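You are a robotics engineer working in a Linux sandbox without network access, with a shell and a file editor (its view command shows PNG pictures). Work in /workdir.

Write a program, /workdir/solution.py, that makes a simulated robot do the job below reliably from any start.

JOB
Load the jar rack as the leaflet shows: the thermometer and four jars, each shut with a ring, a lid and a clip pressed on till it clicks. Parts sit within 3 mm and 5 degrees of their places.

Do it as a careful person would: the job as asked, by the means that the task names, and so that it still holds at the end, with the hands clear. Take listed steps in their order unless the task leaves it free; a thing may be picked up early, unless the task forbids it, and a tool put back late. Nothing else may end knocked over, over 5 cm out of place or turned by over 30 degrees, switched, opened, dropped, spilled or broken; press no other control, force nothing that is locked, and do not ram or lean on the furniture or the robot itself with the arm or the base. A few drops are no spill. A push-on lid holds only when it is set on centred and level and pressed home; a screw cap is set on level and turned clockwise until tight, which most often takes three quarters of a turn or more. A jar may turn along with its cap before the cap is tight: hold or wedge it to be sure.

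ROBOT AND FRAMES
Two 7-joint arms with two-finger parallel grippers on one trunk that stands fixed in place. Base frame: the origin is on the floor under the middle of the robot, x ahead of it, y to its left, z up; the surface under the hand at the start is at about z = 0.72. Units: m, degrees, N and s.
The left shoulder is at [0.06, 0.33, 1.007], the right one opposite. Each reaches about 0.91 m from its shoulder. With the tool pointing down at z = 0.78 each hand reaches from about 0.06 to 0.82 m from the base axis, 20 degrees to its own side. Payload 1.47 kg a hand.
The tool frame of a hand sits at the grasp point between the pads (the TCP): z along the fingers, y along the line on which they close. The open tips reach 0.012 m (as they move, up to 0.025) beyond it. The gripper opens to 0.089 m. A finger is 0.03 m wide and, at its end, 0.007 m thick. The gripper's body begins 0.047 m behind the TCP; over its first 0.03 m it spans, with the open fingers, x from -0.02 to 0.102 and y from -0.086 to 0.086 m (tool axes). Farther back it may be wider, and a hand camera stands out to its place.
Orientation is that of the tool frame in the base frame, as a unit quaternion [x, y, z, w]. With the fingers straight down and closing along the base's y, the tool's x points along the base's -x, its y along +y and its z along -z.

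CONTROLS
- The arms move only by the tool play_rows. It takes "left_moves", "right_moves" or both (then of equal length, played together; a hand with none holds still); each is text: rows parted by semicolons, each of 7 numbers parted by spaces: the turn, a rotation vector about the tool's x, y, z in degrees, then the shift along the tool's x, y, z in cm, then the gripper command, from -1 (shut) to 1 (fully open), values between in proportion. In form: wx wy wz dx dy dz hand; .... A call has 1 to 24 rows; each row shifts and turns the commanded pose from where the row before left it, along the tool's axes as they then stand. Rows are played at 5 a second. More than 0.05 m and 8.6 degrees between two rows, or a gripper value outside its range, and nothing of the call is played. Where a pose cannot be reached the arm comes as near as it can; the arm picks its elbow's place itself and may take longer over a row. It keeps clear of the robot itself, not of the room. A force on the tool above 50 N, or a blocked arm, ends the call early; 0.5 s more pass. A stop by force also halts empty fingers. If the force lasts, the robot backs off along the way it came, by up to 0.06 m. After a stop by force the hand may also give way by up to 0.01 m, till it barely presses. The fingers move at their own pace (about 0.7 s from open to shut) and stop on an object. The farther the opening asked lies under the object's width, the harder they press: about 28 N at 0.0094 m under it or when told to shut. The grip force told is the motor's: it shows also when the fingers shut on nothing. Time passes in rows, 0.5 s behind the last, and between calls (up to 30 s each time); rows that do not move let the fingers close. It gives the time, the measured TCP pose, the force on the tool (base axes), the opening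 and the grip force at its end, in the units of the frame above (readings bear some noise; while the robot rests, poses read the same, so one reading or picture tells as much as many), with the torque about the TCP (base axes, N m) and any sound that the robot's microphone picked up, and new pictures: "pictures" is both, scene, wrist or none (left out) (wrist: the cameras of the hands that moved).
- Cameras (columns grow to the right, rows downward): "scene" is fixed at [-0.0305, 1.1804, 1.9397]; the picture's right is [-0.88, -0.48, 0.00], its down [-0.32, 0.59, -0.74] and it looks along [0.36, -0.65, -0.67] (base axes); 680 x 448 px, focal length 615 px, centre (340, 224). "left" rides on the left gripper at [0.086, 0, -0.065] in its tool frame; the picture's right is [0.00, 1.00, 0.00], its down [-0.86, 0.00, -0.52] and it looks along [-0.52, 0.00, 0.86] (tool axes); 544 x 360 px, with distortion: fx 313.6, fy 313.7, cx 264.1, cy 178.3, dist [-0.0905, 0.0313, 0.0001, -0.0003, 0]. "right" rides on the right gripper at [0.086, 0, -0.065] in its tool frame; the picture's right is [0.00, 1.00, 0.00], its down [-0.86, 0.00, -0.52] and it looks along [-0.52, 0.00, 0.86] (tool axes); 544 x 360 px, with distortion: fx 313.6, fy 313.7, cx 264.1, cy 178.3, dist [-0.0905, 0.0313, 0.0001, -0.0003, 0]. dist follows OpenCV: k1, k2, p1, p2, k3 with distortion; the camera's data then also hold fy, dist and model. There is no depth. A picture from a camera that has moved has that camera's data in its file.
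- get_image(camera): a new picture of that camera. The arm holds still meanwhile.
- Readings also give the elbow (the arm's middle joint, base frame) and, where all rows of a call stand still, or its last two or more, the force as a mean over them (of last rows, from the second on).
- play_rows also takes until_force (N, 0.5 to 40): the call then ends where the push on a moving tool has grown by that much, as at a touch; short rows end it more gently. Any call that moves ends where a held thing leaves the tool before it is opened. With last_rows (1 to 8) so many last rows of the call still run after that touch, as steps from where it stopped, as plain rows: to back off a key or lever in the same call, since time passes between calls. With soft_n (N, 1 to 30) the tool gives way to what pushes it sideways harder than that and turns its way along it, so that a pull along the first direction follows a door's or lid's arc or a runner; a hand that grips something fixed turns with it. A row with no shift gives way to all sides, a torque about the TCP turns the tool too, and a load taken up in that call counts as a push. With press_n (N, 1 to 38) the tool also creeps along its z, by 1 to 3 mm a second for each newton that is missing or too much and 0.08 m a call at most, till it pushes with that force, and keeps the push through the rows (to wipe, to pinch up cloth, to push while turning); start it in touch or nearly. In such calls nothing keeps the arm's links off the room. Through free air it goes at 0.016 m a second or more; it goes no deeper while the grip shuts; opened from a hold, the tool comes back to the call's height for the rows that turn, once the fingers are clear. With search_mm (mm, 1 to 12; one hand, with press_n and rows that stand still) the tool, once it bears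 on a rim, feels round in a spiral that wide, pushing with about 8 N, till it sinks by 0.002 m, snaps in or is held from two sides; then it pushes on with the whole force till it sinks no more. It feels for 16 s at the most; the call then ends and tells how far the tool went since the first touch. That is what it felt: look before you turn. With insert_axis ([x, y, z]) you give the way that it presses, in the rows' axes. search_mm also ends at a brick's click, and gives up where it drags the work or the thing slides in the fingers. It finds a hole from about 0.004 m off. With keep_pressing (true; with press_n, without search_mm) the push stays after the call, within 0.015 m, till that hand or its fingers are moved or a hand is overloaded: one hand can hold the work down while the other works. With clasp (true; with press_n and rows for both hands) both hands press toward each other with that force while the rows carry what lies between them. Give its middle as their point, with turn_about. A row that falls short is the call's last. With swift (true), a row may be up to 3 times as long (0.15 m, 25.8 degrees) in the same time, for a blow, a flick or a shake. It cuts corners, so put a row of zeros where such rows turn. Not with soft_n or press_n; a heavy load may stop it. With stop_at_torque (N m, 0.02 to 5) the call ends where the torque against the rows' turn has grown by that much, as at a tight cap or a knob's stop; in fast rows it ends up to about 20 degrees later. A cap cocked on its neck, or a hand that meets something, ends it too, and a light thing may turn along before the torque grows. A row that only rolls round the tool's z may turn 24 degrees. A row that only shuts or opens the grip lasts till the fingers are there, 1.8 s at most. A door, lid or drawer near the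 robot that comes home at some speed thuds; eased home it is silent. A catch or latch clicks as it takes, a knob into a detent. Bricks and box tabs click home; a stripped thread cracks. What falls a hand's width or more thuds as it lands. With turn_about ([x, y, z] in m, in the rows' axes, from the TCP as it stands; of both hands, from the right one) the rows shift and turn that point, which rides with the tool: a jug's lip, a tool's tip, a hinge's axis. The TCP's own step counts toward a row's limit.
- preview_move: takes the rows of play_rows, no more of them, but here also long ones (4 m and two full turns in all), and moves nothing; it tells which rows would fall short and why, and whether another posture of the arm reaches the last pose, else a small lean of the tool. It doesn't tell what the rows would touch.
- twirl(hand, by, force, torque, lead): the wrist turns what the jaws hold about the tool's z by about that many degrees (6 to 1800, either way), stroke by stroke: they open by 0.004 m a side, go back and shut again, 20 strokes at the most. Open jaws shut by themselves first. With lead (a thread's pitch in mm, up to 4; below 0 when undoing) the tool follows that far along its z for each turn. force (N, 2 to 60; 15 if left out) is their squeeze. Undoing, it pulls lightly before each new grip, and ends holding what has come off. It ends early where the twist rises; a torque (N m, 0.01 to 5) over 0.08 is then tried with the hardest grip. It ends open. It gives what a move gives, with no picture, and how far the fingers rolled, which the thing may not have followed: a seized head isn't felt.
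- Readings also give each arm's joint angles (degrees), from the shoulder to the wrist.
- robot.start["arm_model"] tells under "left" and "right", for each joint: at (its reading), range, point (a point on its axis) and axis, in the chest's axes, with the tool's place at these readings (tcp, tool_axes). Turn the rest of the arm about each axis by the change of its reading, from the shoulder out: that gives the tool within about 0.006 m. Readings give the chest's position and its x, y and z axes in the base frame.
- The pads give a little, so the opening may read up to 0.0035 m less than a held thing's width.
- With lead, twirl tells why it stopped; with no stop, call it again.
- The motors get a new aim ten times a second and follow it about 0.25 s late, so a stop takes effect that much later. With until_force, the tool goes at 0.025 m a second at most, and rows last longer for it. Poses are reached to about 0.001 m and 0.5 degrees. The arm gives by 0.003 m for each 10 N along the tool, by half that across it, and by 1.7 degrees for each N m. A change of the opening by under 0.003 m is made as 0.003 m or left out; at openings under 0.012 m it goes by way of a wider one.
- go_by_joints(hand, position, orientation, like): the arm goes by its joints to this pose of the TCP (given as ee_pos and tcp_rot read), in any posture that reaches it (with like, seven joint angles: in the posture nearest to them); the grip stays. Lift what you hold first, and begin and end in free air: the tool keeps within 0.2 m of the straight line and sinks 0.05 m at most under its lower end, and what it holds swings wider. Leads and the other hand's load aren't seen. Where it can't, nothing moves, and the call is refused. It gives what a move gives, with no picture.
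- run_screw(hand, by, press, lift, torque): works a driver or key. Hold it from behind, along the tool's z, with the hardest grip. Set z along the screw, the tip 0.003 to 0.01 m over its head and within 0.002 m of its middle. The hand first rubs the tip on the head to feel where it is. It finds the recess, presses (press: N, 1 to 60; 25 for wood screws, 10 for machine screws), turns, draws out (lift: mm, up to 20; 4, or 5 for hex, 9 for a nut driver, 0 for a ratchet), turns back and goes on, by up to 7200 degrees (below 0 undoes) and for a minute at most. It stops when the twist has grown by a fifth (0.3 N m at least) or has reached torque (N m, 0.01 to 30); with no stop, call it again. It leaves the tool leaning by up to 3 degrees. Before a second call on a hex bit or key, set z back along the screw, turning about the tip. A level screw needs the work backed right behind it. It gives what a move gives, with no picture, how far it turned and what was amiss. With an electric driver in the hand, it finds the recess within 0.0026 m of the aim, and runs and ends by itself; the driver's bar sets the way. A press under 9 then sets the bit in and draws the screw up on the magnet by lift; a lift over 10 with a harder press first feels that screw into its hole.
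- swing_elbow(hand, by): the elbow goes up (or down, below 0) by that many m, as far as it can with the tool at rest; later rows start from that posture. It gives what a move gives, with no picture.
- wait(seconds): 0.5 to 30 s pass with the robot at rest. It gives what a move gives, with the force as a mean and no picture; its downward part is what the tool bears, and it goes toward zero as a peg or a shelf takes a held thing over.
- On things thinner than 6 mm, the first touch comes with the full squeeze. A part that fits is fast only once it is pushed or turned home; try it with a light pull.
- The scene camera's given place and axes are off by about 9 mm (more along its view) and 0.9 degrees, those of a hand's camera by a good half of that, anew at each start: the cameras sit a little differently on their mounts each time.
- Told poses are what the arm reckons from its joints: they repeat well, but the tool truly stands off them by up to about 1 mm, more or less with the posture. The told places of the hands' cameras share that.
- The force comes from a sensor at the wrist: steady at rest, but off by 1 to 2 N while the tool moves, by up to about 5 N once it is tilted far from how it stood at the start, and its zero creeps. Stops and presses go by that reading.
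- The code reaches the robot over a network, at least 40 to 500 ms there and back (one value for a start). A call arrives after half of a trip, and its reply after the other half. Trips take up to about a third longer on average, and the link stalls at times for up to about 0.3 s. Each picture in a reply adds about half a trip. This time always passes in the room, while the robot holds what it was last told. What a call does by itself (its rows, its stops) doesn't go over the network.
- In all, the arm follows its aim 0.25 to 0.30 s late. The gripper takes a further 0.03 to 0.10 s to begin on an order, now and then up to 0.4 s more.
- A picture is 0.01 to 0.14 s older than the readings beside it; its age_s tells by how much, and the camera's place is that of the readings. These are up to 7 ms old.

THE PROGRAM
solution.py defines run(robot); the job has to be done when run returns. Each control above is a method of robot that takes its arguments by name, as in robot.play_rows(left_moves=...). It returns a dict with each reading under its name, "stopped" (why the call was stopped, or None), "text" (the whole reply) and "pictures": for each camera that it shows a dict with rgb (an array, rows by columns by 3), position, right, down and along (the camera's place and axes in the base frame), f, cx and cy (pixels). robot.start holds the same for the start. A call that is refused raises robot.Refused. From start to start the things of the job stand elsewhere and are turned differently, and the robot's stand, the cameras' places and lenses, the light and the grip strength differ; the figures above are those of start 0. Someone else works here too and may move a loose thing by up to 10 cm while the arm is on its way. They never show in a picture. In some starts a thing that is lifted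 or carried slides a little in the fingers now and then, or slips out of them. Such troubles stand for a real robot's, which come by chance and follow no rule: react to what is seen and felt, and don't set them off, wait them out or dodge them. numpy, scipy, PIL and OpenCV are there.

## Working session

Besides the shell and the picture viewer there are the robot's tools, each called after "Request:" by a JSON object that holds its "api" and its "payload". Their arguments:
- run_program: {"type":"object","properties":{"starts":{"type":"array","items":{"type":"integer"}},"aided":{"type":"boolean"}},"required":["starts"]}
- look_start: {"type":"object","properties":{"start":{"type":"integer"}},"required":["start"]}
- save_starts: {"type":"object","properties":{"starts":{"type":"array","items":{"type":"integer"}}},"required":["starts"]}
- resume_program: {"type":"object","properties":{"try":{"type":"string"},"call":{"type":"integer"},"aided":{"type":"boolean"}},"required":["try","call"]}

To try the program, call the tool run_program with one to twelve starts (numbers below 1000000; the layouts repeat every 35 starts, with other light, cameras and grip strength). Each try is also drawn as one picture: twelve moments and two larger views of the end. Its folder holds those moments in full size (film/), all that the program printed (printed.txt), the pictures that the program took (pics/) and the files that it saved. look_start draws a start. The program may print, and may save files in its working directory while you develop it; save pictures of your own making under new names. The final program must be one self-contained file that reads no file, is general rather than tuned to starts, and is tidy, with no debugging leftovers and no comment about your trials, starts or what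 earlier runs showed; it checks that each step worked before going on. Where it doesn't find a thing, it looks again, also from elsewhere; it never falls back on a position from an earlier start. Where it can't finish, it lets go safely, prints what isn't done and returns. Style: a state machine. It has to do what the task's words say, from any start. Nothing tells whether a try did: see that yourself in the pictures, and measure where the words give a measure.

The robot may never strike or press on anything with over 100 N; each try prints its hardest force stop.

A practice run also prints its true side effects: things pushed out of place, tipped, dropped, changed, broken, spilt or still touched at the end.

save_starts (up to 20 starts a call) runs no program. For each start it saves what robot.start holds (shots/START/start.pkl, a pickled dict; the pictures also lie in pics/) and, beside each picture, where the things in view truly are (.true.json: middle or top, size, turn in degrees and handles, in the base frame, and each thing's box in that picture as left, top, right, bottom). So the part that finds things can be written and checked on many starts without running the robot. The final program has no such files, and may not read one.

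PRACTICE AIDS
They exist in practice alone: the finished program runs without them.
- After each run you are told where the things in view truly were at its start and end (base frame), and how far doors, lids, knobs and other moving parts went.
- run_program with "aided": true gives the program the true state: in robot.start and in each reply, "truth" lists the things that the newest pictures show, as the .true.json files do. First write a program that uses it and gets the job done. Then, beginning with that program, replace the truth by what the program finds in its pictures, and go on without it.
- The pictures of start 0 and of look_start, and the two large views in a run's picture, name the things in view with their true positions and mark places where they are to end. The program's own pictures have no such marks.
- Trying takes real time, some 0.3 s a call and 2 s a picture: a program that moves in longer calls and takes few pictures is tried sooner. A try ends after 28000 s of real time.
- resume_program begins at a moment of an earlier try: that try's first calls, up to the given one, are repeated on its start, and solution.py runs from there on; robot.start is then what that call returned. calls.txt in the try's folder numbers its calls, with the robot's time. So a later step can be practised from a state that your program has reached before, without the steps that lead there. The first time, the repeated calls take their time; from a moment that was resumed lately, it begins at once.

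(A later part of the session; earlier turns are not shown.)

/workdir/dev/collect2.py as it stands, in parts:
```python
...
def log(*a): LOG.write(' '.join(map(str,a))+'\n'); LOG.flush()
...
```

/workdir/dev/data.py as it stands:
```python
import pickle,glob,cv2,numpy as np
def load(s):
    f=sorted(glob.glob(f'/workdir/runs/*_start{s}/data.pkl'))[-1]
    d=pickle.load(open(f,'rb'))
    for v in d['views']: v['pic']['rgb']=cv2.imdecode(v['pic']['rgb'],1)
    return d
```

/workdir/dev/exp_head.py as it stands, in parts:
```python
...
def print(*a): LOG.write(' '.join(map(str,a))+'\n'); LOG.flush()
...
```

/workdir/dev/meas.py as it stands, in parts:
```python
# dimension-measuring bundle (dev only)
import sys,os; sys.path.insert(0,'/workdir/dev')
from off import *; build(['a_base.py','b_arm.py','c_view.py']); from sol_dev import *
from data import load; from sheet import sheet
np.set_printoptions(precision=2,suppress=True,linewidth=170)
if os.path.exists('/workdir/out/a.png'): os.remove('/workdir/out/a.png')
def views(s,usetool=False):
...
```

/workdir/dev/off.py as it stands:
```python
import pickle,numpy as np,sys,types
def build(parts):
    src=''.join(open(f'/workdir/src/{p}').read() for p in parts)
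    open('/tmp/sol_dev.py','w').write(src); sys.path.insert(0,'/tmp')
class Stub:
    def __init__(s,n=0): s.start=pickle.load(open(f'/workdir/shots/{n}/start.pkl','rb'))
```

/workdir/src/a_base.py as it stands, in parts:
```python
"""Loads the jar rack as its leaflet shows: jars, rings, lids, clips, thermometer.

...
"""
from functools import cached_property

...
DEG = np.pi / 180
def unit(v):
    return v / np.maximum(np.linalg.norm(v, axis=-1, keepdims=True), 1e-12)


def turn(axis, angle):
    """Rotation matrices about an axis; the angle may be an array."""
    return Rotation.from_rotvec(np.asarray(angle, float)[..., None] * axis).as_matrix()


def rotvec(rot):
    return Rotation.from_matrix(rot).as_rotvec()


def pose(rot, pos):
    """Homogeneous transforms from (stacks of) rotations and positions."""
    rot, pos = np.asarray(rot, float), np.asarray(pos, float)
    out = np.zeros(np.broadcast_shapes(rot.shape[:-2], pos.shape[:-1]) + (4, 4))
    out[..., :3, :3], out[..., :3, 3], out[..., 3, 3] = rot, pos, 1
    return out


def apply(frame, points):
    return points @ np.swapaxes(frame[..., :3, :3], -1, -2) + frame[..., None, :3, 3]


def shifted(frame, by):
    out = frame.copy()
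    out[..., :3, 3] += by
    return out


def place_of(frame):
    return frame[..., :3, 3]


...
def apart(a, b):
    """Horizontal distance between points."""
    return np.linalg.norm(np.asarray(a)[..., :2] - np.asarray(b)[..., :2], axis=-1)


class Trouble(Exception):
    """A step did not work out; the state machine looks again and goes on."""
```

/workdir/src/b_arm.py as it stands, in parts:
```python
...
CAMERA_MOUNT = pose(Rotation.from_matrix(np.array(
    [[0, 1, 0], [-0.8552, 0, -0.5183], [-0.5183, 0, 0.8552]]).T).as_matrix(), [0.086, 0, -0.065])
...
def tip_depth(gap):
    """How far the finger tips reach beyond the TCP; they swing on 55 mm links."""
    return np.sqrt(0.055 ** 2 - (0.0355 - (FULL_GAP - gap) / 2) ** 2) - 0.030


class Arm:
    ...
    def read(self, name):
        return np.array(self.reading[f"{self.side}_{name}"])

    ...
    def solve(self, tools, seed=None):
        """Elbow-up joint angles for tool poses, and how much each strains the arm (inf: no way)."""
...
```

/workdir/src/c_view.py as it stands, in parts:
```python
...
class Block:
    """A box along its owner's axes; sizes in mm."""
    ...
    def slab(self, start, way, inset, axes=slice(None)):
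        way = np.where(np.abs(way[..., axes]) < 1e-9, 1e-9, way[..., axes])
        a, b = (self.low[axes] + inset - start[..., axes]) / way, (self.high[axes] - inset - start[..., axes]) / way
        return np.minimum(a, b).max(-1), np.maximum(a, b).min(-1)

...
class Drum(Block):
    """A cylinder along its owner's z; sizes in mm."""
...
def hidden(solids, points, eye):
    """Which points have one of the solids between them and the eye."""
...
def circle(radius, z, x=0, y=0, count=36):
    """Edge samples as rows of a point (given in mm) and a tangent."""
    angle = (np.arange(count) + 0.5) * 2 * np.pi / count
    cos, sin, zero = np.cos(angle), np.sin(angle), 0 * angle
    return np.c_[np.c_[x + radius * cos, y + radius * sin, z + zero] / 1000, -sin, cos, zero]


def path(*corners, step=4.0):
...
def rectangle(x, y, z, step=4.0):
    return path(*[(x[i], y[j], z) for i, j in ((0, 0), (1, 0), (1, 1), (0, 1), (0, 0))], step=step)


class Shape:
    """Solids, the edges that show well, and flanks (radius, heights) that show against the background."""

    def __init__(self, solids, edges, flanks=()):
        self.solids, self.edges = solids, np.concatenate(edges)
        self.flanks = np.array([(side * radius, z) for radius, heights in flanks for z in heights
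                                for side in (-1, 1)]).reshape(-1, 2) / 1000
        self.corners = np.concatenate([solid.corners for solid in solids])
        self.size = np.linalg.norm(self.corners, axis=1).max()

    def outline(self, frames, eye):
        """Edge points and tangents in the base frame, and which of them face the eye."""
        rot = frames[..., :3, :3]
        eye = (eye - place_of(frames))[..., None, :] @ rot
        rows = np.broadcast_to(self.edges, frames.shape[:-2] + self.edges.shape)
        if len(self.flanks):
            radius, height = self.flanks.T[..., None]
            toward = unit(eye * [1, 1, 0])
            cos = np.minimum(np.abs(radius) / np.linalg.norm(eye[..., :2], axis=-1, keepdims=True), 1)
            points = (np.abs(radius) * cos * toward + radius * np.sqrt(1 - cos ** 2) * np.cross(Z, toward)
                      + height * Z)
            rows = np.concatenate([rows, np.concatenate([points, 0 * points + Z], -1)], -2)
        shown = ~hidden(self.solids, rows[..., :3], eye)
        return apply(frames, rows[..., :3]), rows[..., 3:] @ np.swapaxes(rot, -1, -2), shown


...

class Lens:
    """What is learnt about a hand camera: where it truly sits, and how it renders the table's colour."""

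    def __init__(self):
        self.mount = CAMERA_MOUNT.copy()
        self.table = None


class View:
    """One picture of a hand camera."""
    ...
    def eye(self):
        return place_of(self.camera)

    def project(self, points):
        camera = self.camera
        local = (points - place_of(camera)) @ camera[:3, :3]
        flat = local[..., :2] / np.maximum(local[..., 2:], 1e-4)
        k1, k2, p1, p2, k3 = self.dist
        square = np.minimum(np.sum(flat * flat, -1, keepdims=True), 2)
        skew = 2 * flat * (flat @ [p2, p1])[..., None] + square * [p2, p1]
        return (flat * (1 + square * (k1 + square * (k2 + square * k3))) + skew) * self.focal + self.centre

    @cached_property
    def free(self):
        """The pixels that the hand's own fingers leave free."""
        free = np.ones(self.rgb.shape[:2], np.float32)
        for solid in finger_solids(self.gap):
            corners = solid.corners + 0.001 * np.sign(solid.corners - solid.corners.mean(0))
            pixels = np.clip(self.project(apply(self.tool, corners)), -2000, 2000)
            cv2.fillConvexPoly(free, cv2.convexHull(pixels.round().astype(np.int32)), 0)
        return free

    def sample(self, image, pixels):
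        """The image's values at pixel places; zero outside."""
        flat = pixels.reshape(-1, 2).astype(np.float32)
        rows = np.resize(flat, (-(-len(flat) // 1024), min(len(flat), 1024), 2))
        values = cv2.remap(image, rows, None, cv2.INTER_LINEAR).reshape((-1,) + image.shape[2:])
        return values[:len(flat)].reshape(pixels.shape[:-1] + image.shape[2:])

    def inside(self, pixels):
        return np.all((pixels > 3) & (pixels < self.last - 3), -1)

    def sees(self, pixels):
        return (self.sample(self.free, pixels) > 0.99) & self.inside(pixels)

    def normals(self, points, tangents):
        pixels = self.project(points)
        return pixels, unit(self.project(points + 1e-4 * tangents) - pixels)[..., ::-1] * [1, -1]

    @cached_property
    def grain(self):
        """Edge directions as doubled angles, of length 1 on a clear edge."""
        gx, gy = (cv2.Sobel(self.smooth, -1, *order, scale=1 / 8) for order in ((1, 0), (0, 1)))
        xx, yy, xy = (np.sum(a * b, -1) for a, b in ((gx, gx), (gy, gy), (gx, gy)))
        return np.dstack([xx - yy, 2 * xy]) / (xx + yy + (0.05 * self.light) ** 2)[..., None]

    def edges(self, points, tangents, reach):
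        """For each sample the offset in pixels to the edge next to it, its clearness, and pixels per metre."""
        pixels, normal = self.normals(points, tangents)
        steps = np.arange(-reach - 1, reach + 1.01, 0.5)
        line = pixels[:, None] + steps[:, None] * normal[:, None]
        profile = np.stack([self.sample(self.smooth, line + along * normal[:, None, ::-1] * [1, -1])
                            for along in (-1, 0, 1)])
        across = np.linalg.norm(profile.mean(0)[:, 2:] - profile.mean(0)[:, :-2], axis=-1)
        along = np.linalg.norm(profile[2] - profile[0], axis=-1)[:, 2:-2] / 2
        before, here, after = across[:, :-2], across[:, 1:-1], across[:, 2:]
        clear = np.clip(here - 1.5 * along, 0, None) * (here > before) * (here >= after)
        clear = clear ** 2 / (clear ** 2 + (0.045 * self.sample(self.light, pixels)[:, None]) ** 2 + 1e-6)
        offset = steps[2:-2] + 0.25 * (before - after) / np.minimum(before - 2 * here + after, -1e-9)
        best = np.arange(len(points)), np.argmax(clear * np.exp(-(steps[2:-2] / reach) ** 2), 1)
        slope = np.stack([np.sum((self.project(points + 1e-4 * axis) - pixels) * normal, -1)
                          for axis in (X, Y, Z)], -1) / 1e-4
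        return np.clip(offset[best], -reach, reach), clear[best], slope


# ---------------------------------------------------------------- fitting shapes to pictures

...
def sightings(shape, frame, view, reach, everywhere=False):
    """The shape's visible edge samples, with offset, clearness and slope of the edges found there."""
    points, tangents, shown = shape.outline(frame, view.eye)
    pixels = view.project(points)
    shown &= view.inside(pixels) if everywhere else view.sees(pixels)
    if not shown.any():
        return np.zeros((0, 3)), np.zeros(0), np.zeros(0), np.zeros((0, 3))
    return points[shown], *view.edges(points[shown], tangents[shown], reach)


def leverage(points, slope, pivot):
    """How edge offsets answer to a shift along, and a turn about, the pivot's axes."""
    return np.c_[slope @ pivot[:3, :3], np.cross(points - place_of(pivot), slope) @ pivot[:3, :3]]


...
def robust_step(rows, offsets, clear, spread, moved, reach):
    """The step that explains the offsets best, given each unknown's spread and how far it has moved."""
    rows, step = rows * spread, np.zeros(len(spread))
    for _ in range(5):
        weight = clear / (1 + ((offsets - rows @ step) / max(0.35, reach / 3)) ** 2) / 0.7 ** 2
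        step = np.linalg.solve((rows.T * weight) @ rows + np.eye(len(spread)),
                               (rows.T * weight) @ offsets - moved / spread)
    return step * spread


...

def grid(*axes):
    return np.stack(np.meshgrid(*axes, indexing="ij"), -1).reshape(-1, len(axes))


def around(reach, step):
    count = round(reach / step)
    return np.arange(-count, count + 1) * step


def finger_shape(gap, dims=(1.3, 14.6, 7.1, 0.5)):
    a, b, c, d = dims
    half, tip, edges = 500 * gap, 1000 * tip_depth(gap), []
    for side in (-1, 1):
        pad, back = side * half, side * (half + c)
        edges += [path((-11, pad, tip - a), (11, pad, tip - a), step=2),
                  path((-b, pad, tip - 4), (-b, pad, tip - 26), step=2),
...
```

```bash
cd /workdir && python - <<'E'
s=open('src/c_view.py').read()
# facing-free shapes get separate screens; paints and plan view
s=s.replace('''    """Solids, the edges that show well, and flanks (radius, heights) that show against the background."""

    def __init__(self, solids, edges, flanks=()):
        self.solids, self.edges = solids, np.concatenate(edges)
''','''    """Solids, the edges that show well, and round flanks (radius, heights) that show against the background.

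    The screens are the solids as far as they hide those edges: without hollows and clear glass.
    """

    def __init__(self, solids, edges, flanks=(), screens=None):
        self.solids, self.edges = solids, np.concatenate(edges)
        self.screens = solids if screens is None else screens
''')
s=s.replace('''        self.corners = np.concatenate([solid.corners for solid in solids])
        self.size = np.linalg.norm(self.corners, axis=1).max()
''','''        self.size = np.linalg.norm(self.edges[:, :3], axis=1).max()
''')
s=s.replace("shown = ~hidden(self.solids, rows[..., :3], eye)","shown = ~hidden(self.screens, rows[..., :3], eye)")
s=s.replace('''    def edges(self, points, tangents, reach):''','''    @cached_property
    def chroma(self):
        level = np.log(self.smooth + 4)
        return level[..., ::2] - level[..., 1:2]

    @cached_property
    def paints(self):
        """How much each pixel looks like each material, with the table's colour as the white balance."""
        red, blue = np.moveaxis(self.chroma - self.lens.table, -1, 0)
        bright = np.log((self.smooth.max(-1) + 4) / (np.median(self.smooth.max(-1)) + 4))

        def near(to_red, to_blue, spread):
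            return np.exp(-(((red - to_red) ** 2 + (blue - to_blue) ** 2) / spread ** 2) ** 2)

        paints = {
            "table": near(0, -0.01, 0.10),
            "steel": near(0.14, -0.07, 0.085) * ramp(bright, 0.6, 0.3),
            "glass": np.maximum(near(0.05, -0.17, 0.09), 0.7 * ramp(self.smooth.min(-1), 205, 235)),
            "paper": near(0.16, -0.11, 0.10) * ramp(bright, -0.45, -0.1),
            "wood": ramp(blue, -0.25, -0.35) * ramp(red, 0.2, 0.3) * ramp(red, 0.8, 0.65),
            "rubber": ramp(red, 0.6, 0.85) * ramp(red + 1.6 * blue, 0.3, 0),
            "red": ramp(red + blue, 0.06, 0.18) * ramp(red, 0.2, 0.3),
            "black": ramp(bright, -0.5, -1.1) * ramp(blue, -0.8, -0.5) * ramp(red, 0.9, 0.6) * ramp(red, -0.05, 0.1)}
        return {name: (255 * paint).astype(np.uint8) for name, paint in paints.items()}

    def paint(self, name, pixels):
        return self.sample(self.paints[name], pixels) / 255

    def scale(self, point):
        """Pixels per metre at a point."""
        return self.focal[0] / np.linalg.norm(point - self.eye)

    def edges(self, points, tangents, reach):''')
i=s.index("# ---------------------------------------------------------------- fitting shapes to pictures")
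s=s[:i].rstrip()+"\n"
s=s.replace('''class Lens:''','''def ramp(value, off, on):
    return np.clip((value - off) / (on - off), 0, 1)


class Lens:''')
open('src/c_view.py','w').write(s)
s=open('src/a_base.py').read()
s=s.replace('''class Trouble''','''def grid(*axes):
    return np.stack(np.meshgrid(*axes, indexing="ij"), -1).reshape(-1, len(axes))


def around(reach, step):
    count = round(reach / step)
    return np.arange(-count, count + 1) * step


def motion(step):
    """Transforms from rows of a shift and a rotation vector."""
    return pose(turn(step[..., 3:], 1.0), step[..., :3])


class Trouble''')
open('src/a_base.py','w').write(s)
E
cat > src/d_kinds.py <<'E'


# ---------------------------------------------------------------- the things of the job

TABLE = 0.72
BOARD = TABLE + 0.009
UPRIGHT = np.eye(3)[None]


def headings(step, whole=360):
    return turn(Z, np.arange(0, whole, step) * DEG)


def lying(step, pitches=(90,), rolls=(0,)):
    """Orientations of a thing that lies on its side."""
    roll, pitch = grid(rolls, pitches).T * DEG
    return (headings(step)[:, None] @ turn(Y, roll) @ turn(X, pitch)).reshape(-1, 3, 3)


def dots(radius, z, count=6):
    return circle(radius, z, count=count)[:, :3]


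@dataclass(eq=False)
class Rest:
    """A way to rest: the orientations, and a patch of paint (its place, radii in mm, and heights) that shows then."""
    turns: np.ndarray
    patch: tuple
    radii: tuple
    heights: tuple


@dataclass(eq=False)
class Kind:
    """What a kind of thing looks like: its shape, and the marks on it and beside it that have and lack its paint."""
    name: str
    count: int
    shape: Shape
    paint: str
    marks: np.ndarray
    beside: np.ndarray
    rests: tuple = ()
    spins: bool = False
    sure: float = 0.3


def board(name, solids, edges):
    shape = Shape([Block((-130, 130), (-135, 135), (0, 9))] + solids,
                  [rectangle((-129.6, 129.6), (-134.8, 134.8), 9, step=14)] + edges)
    return Kind(name, 1, shape, "wood", rectangle((-115, 115), (-120, 120), 9, step=60)[:, :3],
                rectangle((-148, 148), (-153, 153), 0, step=75)[:, :3])


class Slope(Block):
    """A wedge: the part of a box under the plane through its lowest front edge and its highest back edge."""

    def span(self, start, way, inset=0.0):
        enter, leave = self.slab(start, way, inset)
        normal = unit(np.cross(self.high - self.low, Y))
        toward = way @ normal
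        cut = ((self.low - start) @ normal - inset) / np.where(np.abs(toward) < 1e-9, 1e-9, toward)
        return np.where(toward < 0, np.maximum(enter, cut), enter), np.where(toward < 0, leave, np.minimum(leave, cut))


def clip_edges(y):
    return [path((-30.3, y, -20), (-30.3, y, 10.8), (30.3, y, 10.8), (30.3, y, -20), step=5),
            path((-28.1, y, -16), (-28.1, y, 8.7), (28.1, y, 8.7), (28.1, y, -16), step=5),
            path((-10.3, 0.95 * y, 12), (-10.3, 0.95 * y, 20.8), (10.3, 0.95 * y, 20.8), (10.3, 0.95 * y, 12))]


CUPS = grid((-43, 43), (-43, 43))
PEDESTALS = around(94.5, 31.5)[::2]

RACK = Kind("rack", 1, Shape(
    [Drum(97, (0, 9)), Drum(11, (9, 62))] + [Drum(28.5, (9, 29), *cup) for cup in CUPS],
    [circle(97, 8.7, count=80), circle(7.6, 60, count=20)]
    + [circle(*rim, *cup, count=16) for cup in CUPS for rim in ((27, 28.5), (25.1, 25.3))],
    screens=[Drum(97, (0, 8.7)), Drum(11, (9, 60))] + [Drum(28.5, (9, 25.3), *cup) for cup in CUPS]),
    "steel", np.r_[dots(88, 9, 12), dots(40, 9)], dots(112, 0, 12))
JAR_BOARD = board(
    "jar board", [Drum(16, (9, 44), 70, -90)] + [Drum(radius, (9, top), -85, y) for y in PEDESTALS
                                                   for radius, top in ((21.5, 19), (17, 23))],
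    [circle(10, 44, 70, -90, 10)] + [circle(17.3, 23, -85, y, 12) for y in PEDESTALS])
LID_BOARD = board("lid board", [Block((-94.5, 94.5), (-111, -59), (9, 40.2))],
                  [rectangle((-94, 94), (-110.7, -59.3), 39.9, step=8)])
LEAFLET = Kind("leaflet", 1, Shape(
    [Slope((-3, 152), (-212, 212), (0, 280))],
    [path((144, 210.4, 260), (0, 210.4, 2), (0, -210.4, 2), (144, -210.4, 260), (144, 210.4, 260), step=14)],
    screens=[]), "paper", grid((0.05, 0.2, 0.5, 0.85), around(0.195, 0.065)) @ [[0.144, 0, 0.26], [0, 1, 0]],
    np.r_[grid([-0.015], around(0.2, 0.04), [0]), grid((0.01, 0.03), (-0.235, 0.235), [0])], sure=0.2)

JAR = Kind("jar", 4, Shape(
    [Drum(24, (-40, 25)), Drum(27, (25, 30)), Drum(20, (30, 40))],
    [circle(27, 30), circle(27, 25), circle(16.5, 37.3, count=24), circle(21, -36, count=16)],
    flanks=[(21, range(-33, 15, 6))], screens=[Drum(21, (-36, 25)), Drum(27, (25, 30)), Drum(19, (30, 37.3))]),
    "red", np.r_[dots(7, 36, 4), grid([0], [0], (-0.027, -0.015, -0.003, 0.009))], dots(33, 30),
    (Rest(UPRIGHT, (0, 0, 37), (0, 16.5), (TABLE + 0.077, BOARD + 0.077)),
     Rest(lying(10, (87,)), (0, 0, -6), (0, 25), (TABLE + 0.025, BOARD + 0.025))), spins=True)
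RING = Kind("ring", 4, Shape(
    [Drum(27, (-1.5, 1.5))], [circle(26.9, 1.4), circle(27, -1.5), circle(20.7, 1.4)]),
    "rubber", dots(24, 1.5, 12), dots(12, 1.5),
    (Rest(UPRIGHT, (0, 0, 1.5), (20.5, 27), (TABLE + 0.003, BOARD + 0.003, BOARD + 0.013, BOARD + 0.073)),), spins=True)
LID = Kind("lid", 4, Shape(
    [Drum(27, (-8, 2.8)), Drum(25, (2.8, 4)), Drum(10, (4, 8))],
    [circle(26.8, -8), circle(26.8, 2.9), circle(9.6, 6.5, count=12)],
    screens=[Drum(26.8, (-8, 2.9)), Drum(9.6, (2.9, 6.5))]),
    "glass", np.r_[dots(19, 4, 8), dots(5, 8, 3)], dots(36, -2, 8),
    (Rest(UPRIGHT, (0, 0, 2), (0, 27), (TABLE + 0.010, TABLE + 0.015, BOARD + 0.010, BOARD + 0.082)),), spins=True)
CLIP = Kind("clip", 4, Shape(
    [Block((-30.3, 30.3), (-6, 6), (8.7, 10.8)), Block((-10.5, 10.5), (-6, 6), (10.8, 21)),
     Block((-30.3, -28.1), (-6, 6), (-21, 8.7)), Block((28.1, 30.3), (-6, 6), (-21, 8.7))],
    clip_edges(-6) + clip_edges(6) + [path((side * x, -5, z), (side * x, 5, z)) for side in (-1, 1)
                                      for x, z in ((30.3, 10.8), (10.3, 20.8))]),
    "black", grid((-0.007, 0, 0.007), (-0.002, 0.002), [0.017]),
    np.r_[grid((-0.018, 0.018), [0], [0.022]), grid([0], [0], [0.031])],
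    (Rest(lying(10, (70, 90, 110, 135), (-14, 0, 14)), (0, 0, 16), (0, 9), (0.727, 0.732, 0.737, 0.742)),
     Rest(headings(10, 180), (0, 0, 18), (0, 9), (TABLE + 0.039, BOARD + 0.042, BOARD + 0.099))), sure=0.25)
THERMOMETER = Kind("thermometer", 1, Shape(
    [Drum(7, (-69, -8)), Drum(7.5, (-8, 52.5)), Drum(8.7, (52.5, 69))],
    [circle(8.6, 52.7, count=16), circle(8.5, 63.8, count=16)],
    flanks=[(7, range(-64, -10, 6)), (7.5, range(-5, 50, 6)), (8.7, (55, 58, 61))],
    screens=[Drum(7, (-69, -8)), Drum(7.5, (-8, 52.7)), Drum(8.6, (52.7, 63.8))]),
    "red", dots(3, 61, 4), dots(16, 61),
    (Rest(UPRIGHT, (0, 0, 61), (0, 9.5), (BOARD + 0.130,)),
     Rest(lying(6), (0, 0, 61), (0, 9), (TABLE + 0.009, BOARD + 0.009))), spins=True)

FURNITURE = RACK, JAR_BOARD, LID_BOARD, LEAFLET
PARTS = JAR, RING, LID, CLIP, THERMOMETER


@dataclass(eq=False)
class Thing:
    kind: Kind
    frame: np.ndarray
    score: float = 0.0

    @property
    def place(self):
        return place_of(self.frame)

    def hides(self, points, eye):
        inverse = np.linalg.inv(self.frame)
        return hidden(self.kind.shape.solids, apply(inverse, points), apply(inverse, eye[None]))


def finger_shape(gap):
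    half, tip, edges = 500 * gap, 1000 * tip_depth(gap) - 1.5, []
    for side in (-1, 1):
        pad, back = side * half, side * (half + 7.2)
        edges += [path((-11, pad, tip), (11, pad, tip), step=2),
                  path((-14.9, pad, tip - 3), (-14.9, pad, tip - 25), step=2),
                  path((15, back, tip), (15, back, tip - 10), step=1.5),
                  path((15, side * (half + 3), tip), (15, side * (half + 6), tip), step=0.75)]
    return Shape([], edges)
E
cat > src/e_find.py <<'E'


# ---------------------------------------------------------------- finding things in pictures

FLAT = np.array([1, 1, 0.01, 0.001, 0.001, 1])


def agreement(shape, frames, views, slop, masked=True):
    """For each of many poses, how well the pictures' edges run along the shape's outline, give or take slop."""
    total, count = np.zeros(len(frames)), np.zeros(len(frames))
    for view in views:
        grain = cv2.GaussianBlur(view.grain, (0, 0), np.clip(0.6 * slop * view.scale(place_of(frames[0])), 0.5, 8))
        for first in range(0, len(frames), 500):
            part = slice(first, first + 500)
            points, tangents, shown = shape.outline(frames[part], view.eye)
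            pixels, normal = view.normals(points, tangents)
            shown &= view.sees(pixels) if masked else view.inside(pixels)
            doubled = np.stack([normal[..., 0] ** 2 - normal[..., 1] ** 2, 2 * normal[..., 0] * normal[..., 1]], -1)
            total[part] += np.sum(np.sum(view.sample(grain, pixels) * doubled, -1) * shown, -1)
            count[part] += shown.sum(-1)
    return total / (count + 0.3 * count.max() + 1)


def likeness(kind, frames, views):
    """For each of many poses, how much the kind's paint shows on it rather than beside it."""
    shares = []
    for marks in kind.marks, kind.beside:
        total, count = 0, 0
        for view in views:
            pixels = view.project(apply(frames, marks))
            seen = view.sees(pixels)
            total, count = total + np.sum(view.paint(kind.paint, pixels) * seen, -1), count + seen.sum(-1)
        shares.append(total / (count + 0.15 * np.max(count) + 0.1))
    return 1.15 * (shares[0] - 0.7 * shares[1])


def sightings(shape, frame, view, reach, others=(), masked=True):
    """The shape's visible edge samples, with offset, clearness and slope of the edges found there."""
    points, tangents, shown = shape.outline(frame, view.eye)
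    pixels = view.project(points)
    shown &= view.sees(pixels) if masked else view.inside(pixels)
    for other in others:
        way = view.eye - place_of(frame)
        along = np.clip((other.place - place_of(frame)) @ way / (way @ way), 0, 1)
        if np.linalg.norm(place_of(frame) + along * way - other.place) < shape.size + other.kind.shape.size:
            shown &= ~other.hides(points + 0.003 * unit(view.eye - points), view.eye)
    if not shown.any():
        return np.zeros((0, 3)), np.zeros(0), np.zeros(0), np.zeros((0, 3))
    return points[shown], *view.edges(points[shown], tangents[shown], reach)


def leverage(points, slope, pivot):
    """How edge offsets answer to a shift along, and a turn about, the pivot's axes."""
    return np.c_[slope @ pivot[:3, :3], np.cross(points - place_of(pivot), slope) @ pivot[:3, :3]]


def robust_step(rows, offsets, clear, spread, moved, reach):
    """The step that explains the offsets best, given each unknown's spread and how far it has moved."""
    rows, step = rows * spread, np.zeros(len(spread))
    for _ in range(5):
        weight = clear / (1 + ((offsets - rows @ step) / max(0.4, reach / 3)) ** 2)
        step = np.linalg.solve((rows.T * weight) @ rows + np.eye(len(spread)),
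                               (rows.T * weight) @ offsets - moved / spread)
    return step * spread


def settle(kind, frame, views, spread, others=(), axes=np.eye(3), reaches=(3, 3, 2, 2)):
    """Pulls a pose onto the pictures' edges. The score tells how much of the thing shows there."""
    moved = np.zeros(6)
    for reach in reaches:
        seen = [sightings(kind.shape, frame, view, reach, others) for view in views]
        points, offsets, clear, slope = map(np.concatenate, zip(*seen))
        pivot = pose(axes, place_of(frame))
        rows = leverage(points, slope, pivot)
        step = robust_step(rows, offsets, clear, spread, moved, reach)
        frame, moved = pivot @ motion(step) @ np.linalg.inv(pivot) @ frame, moved + step
    slack = 0.7 + 0.0005 * np.linalg.norm(slope, axis=1)
    found = np.sum(clear * np.exp(-((offsets - rows @ step) / slack) ** 2)) / (len(clear) + 10)
    return Thing(kind, frame, found * np.clip(0.25 + likeness(kind, frame[None], views)[0], 0, 1))


def narrow(kind, frames, views, slop, spread, others=(), axes=np.eye(3), tries=4):
    """The best fit near any of many rough poses: rank, scatter and rank again, then settle the best few."""
    dice = np.random.default_rng(0)
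    scatter = spread / spread[:3].max()
    while True:
        merit = agreement(kind.shape, frames, views, slop) + 0.3 * likeness(kind, frames, views)
        frames = frames[np.argsort(-merit)[:16]]
        if slop < 0.0015:
            break
        steps = dice.normal(size=(len(frames), 320 // len(frames), 6)) * scatter * 0.7 * slop
        steps[:, 0] = 0
        pivots = pose(axes, place_of(frames))[:, None]
        frames = (pivots @ motion(steps) @ np.linalg.inv(pivots) @ frames[:, None]).reshape(-1, 4, 4)
        slop *= 0.55
    return max((settle(kind, frame, views, spread, others, axes) for frame in frames[:tries]), key=lambda t: t.score)


def looseness(kind, shift=0.004):
    """The spread of a pose: its shift, and a turn that moves the thing's rim as far."""
    return shift * np.r_[1, 1, 1, np.ones(3) / kind.shape.size]


def showing(views, point):
    return [view for view in views if view.sees(view.project(point[None]))[0]]


def find_furniture(kind, views):
    """Looks all over the table for one of the large flat things."""
    spots = grid(np.arange(0.25, 1.05, 0.035), around(0.7, 0.035), [TABLE])
    frames = pose(headings(15)[:1 if kind is RACK else 24 if kind is LEAFLET else 6, None], spots).reshape(-1, 4, 4)
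    frames = frames[np.argsort(-likeness(kind, frames, views))]
    fits = []
    for _ in range(1 if kind in (RACK, LEAFLET) else 2):
        best = frames[apart(place_of(frames), place_of(frames[0])) < 0.1][:12]
        frames = frames[apart(place_of(frames), place_of(frames[0])) > 0.2]
        for twist in headings(15, 90) if kind is RACK else UPRIGHT if kind is LEAFLET else headings(90):
            fits.append(narrow(kind, best @ pose(twist, 0 * Z), views, 0.02, FLAT * looseness(kind), tries=1))
    return max(fits, key=lambda thing: thing.score)


def patches(view, paint, radii, height):
    """Middles of round patches of a paint, were they at that height."""
    camera = view.camera
    drop = camera[2, 3] - height
    if drop < 0.04 or camera[2, 2] > -0.4:
        return np.zeros((0, 3))
    step = max(drop / 200, radii[1] / 8000)
    cells = around(1.15 * drop, step)
    points = grid(cells, cells, [0]) + place_of(camera) + drop * camera[:3, 2] / -camera[2, 2]
    pixels = view.project(points).reshape(len(cells), len(cells), 2)
    seen = view.sees(pixels).astype(np.float32)
    value = view.paint(paint, pixels).astype(np.float32) * seen
    reach = around(1.6 * radii[1], 1000 * step)
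    radius = np.hypot(reach[:, None], reach)
    inner = (radius >= radii[0]) & (radius <= radii[1])
    on, off = (cv2.filter2D(value, -1, zone / zone.sum()) / (cv2.filter2D(seen, -1, zone / zone.sum()) + 0.15)
               for zone in (inner, ~inner & (radius < reach[-1])))
    response = on - off
    peaks = (response == cv2.dilate(response, np.ones((len(reach) // 2,) * 2))) & (response > 0.17)
    return points[peaks.ravel()]


def find_parts(kind, views, others=(), taken=(), near=None):
    """All parts of a kind that the pictures show, best first; none at the taken places, and none far from near."""
    seeds = []
    for rest in kind.rests:
        marks = []
        for view in views:
            for point in patches(view, kind.paint, rest.radii, np.median(rest.heights)):
                way = point - view.eye
                marks += [view.eye + way * (height - view.eye[2]) / way[2] for height in rest.heights]
        if not marks:
            continue
        marks = np.array(marks)
        keep = np.ones(len(marks), bool) if near is None else apart(marks, near) < 0.16
        for place in taken:
            keep &= apart(marks, place) > 0.015
        inner, outer = rest.radii
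        probe = Kind("", 0, None, kind.paint, dots((inner + outer) / 2, 0), dots(1.5 * outer, 0, 8))
        merit = np.zeros(len(marks))
        for part in range(len(marks)):
            merit[part] = keep[part] and likeness(probe, pose(UPRIGHT, marks[part]), showing(views, marks[part]))[0]
        while merit.max() > 0.25:
            best = marks[np.argmax(merit)]
            close = (np.linalg.norm(marks - best, axis=1) < outer / 1000) & (merit > 0.8 * merit.max())
            seeds.append((merit.max(), rest, marks[close].mean(0) if len(rest.turns) > 1 else best))
            merit[np.linalg.norm(marks - best, axis=1) < 0.0015 * outer] = 0
    fits = []
    for _, rest, mark in sorted(seeds, key=lambda seed: -seed[0])[:3 * kind.count + 2]:
        frames = pose(rest.turns, mark - rest.turns @ rest.patch / 1000)
        fits.append(narrow(kind, frames, showing(views, mark), 0.004, looseness(kind), others))
    found = []
    for fit in sorted(fits, key=lambda thing: -thing.score):
        if fit.score > kind.sure and all(np.linalg.norm(fit.place - other.place) > 0.024 for other in found):
            found.append(fit)
    return found


def learn_table(lens, views):
    """The table's colour is the commonest one among the lit pixels."""
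    chroma = np.concatenate([view.chroma[view.smooth.max(-1) > 0.6 * np.median(view.smooth)] for view in views])
    counts, bins, _ = np.histogram2d(*chroma.T, bins=around(0.6, 0.01))
    peak = np.unravel_index(np.argmax(ndimage.gaussian_filter(counts, 1.5)), counts.shape)
    lens.table = (bins[list(peak)] + 0.005).astype(np.float32)


def find_mount(lens, finger_views):
    """A first place of the camera on the hand, from where the fingers show."""
    shifts = grid(around(0.022, 0.002), around(0.016, 0.002), around(0.022, 0.002))
    lens.mount = CAMERA_MOUNT
    merit = sum(agreement(finger_shape(view.gap), view.tool @ pose(UPRIGHT, -shifts), [view], 0.0015, masked=False)
                for view in finger_views)
    lens.mount = shifted(CAMERA_MOUNT, shifts[np.argmax(merit)])


def calibrate(lens, finger_views, views, things):
    """Fits the camera's place on the hand and the poses of flat things together."""
    spread = np.r_[[0.003] * 3, [0.6 * DEG] * 3, np.concatenate([FLAT * looseness(t.kind) for t in things])]
    moved = np.zeros(len(spread))
    for reach in 6, 5, 4, 3, 3, 2, 2, 2:
        rows, offsets, clear = [], [], []
        sources = [(view, 0, sightings(finger_shape(view.gap), view.tool, view, reach + 2, masked=False))
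                   for view in finger_views]
        sources += [(view, 6 * slot, sightings(thing.kind.shape, thing.frame, view, reach, set(things) - {thing}))
                    for view in views for slot, thing in enumerate(things, 1)]
        for view, slot, (points, offset, weight, slope) in sources:
            block = np.zeros((len(points), len(spread)))
            block[:, :6] = -leverage(points, slope, view.camera)
            if slot:
                block[:, slot:slot + 6] = leverage(points, slope, pose(np.eye(3), things[slot // 6 - 1].place))
            rows, offsets, clear = rows + [block], offsets + [offset], clear + [weight * (1 if slot else 2)]
        step = robust_step(*map(np.concatenate, (rows, offsets, clear)), spread, moved, reach)
        moved += step
        lens.mount = lens.mount @ motion(step[:6])
        for thing, part in zip(things, step[6:].reshape(-1, 6)):
            thing.frame = pose(turn(part[3:], 1.0) @ thing.frame[:3, :3], thing.place + part[:3])
E
sed -i 's/^from functools import cached_property/from dataclasses import dataclass\nfrom functools import cached_property/' src/a_base.py
cd dev; cat > pv.py <<'E'
# perception test helpers
import sys,os,time; sys.path.insert(0,'/workdir/dev')
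os.environ['OPENBLAS_NUM_THREADS']='1'
from off import *; build(['a_base.py','b_arm.py','c_view.py','d_kinds.py','e_find.py']+[p for p in ('f_plan.py',) if os.path.exists('/workdir/src/'+p)]); from sol_dev import *
from data import load; from sheet import sheet
np.set_printoptions(precision=1,suppress=True,linewidth=170); cv2.setNumThreads(1)
ALL=(35,36,42,47,55,60,59,65,43,46,52,53,57,66,39)
NAMES={'jar rack':RACK,'cherry jar':JAR,'rubber sealing ring':RING,'glass jar lid':LID,'preserving thermometer':THERMOMETER,'spring clip':CLIP}
def views(s):
    d=load(s); L={'left':Lens(),'right':Lens()}; V=[]
    for v in d['views']:
        w=View(v['pic'],L[v['side']],v['gap']); w.tag=v['tag']; w.side=v['side']; V.append(w)
    return V,L,d['truth']
def draw(v,things,k=2,box=None):
    im=cv2.resize((255*(v.rgb[...,::-1]/255.)**.8).astype(np.uint8),None,fx=k,fy=k,interpolation=cv2.INTER_CUBIC)
    for t in things:
        P,T,sh=t.kind.shape.outline(t.frame,v.eye)
        for p in (v.project(P[sh])+.5)*k-.5:
            if np.abs(p).max()<5000: cv2.circle(im,tuple((p*16).round().astype(int)),14,(0,255,0),-1,cv2.LINE_AA,4)
        p=(v.project(t.place[None])[0]*k)
        if np.abs(p).max()<5000: cv2.putText(im,'%.2f'%t.score,tuple(p.astype(int)),0,.45,(255,0,255),1)
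    return im
def crop(v,things,c,half,size=300):
    k=size/2/(half*v.scale(c)); im=draw(v,things,k); u=(v.project(c[None])[0]+.5)*k
    return cv2.getRectSubPix(im,(size,size),(float(u[0]),float(u[1])))
def rmout():
    if os.path.exists('/workdir/out/a.png'): os.remove('/workdir/out/a.png')
E
cat > t1.py <<'E'
from pv import *
ref=pickle.load(open('cal_m4.pkl','rb')); rmout(); ims=[]
for s in map(int,sys.argv[1:]):
    V,L,T=views(s); t0=time.time(); rk=[t for t in T if 'rack' in t['name']][0]
    for side in L:
        H=[v for v in V if v.side==side]; learn_table(L[side],[v for v in H if v.tag=='high'])
        F=[v for i,v in enumerate(H) if v.tag=='fingers' or H[min(i+1,len(H)-1)].tag=='fingers']; find_mount(L[side],F); L[side].F=F
    t1=time.time(); H=[v for v in V if v.tag=='high']; things=[]
    for k in FURNITURE: things.append(find_furniture(k,H))
    t2=time.time()
    for i,side in enumerate(L):
        calibrate(L[side],L[side].F,[v for v in V if v.side==side and v.tag in('high','rack')],things[:3])
        m=L[side].mount; c=np.r_[(place_of(m)-place_of(CAMERA_MOUNT))*1000,rotvec(m[:3,:3]@CAMERA_MOUNT[:3,:3].T)/DEG*10]
        print(s,side,c,'vs ref',c-ref[s][6*i:6*i+6]*[1,1,1,10,10,10],'rack',(things[0].place-rk['centre'])[:2]*1000,'%.1f'%((rotvec(things[0].frame[:3,:3])[2]/DEG-rk['yaw']+45)%90-45))
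    things=[settle(t.kind,t.frame,H,FLAT*looseness(t.kind)) for t in things]
    print('   ',[(t.kind.name,(t.place[:2]*1000).round().tolist(),round(rotvec(t.frame[:3,:3])[2]/DEG),round(float(t.score),2)) for t in things[1:]],'%.2f'%things[0].score,'time %.1f %.1f %.1f'%(t1-t0,t2-t1,time.time()-t2))
    pickle.dump(({k:(l.mount,l.table) for k,l in L.items()},[t.frame for t in things]),open(f'/tmp/cal_{s}.pkl','wb'))
E
python t1.py 35 42 60
```

```text
Traceback (most recent call last):
  File "/workdir/dev/t1.py", line 9, in <module>
    for k in FURNITURE: things.append(find_furniture(k,H))
                                      ~~~~~~~~~~~~~~^^^^^
  File "/tmp/sol_dev.py", line 716, in find_furniture
    fits.append(narrow(kind, best @ pose(twist, 0 * Z), views, 0.02, FLAT * looseness(kind), tries=1))
                ~~~~~~^^^^^^^^^^^^^^^^^^^^^^^^^^^^^^^^^^^^^^^^^^^^^^^^^^^^^^^^^^^^^^^^^^^^^^^^^^^^^^^
  File "/tmp/sol_dev.py", line 692, in narrow
    frames = (pivots @ motion(steps) @ np.linalg.inv(pivots) @ frames[:, None]).reshape(-1, 4, 4)
                       ~~~~~~^^^^^^^
  File "/tmp/sol_dev.py", line 74, in motion
    return pose(turn(step[..., 3:], 1.0), step[..., :3])
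                ~~~~^^^^^^^^^^^^^^^^^^^^
  File "/tmp/sol_dev.py", line 25, in turn
    return Rotation.from_rotvec(np.asarray(angle, float)[..., None] * axis).as_matrix()
           ~~~~~~~~~~~~~~~~~~~~^^^^^^^^^^^^^^^^^^^^^^^^^^^^^^^^^^^^^^^^^^^^
  File "scipy/spatial/transform/_rotation.pyx", line 1280, in scipy.spatial.transform._rotation.Rotation.from_rotvec
ValueError: Expected `rot_vec` to have shape (3,) or (N, 3), got (12, 26, 3)
```

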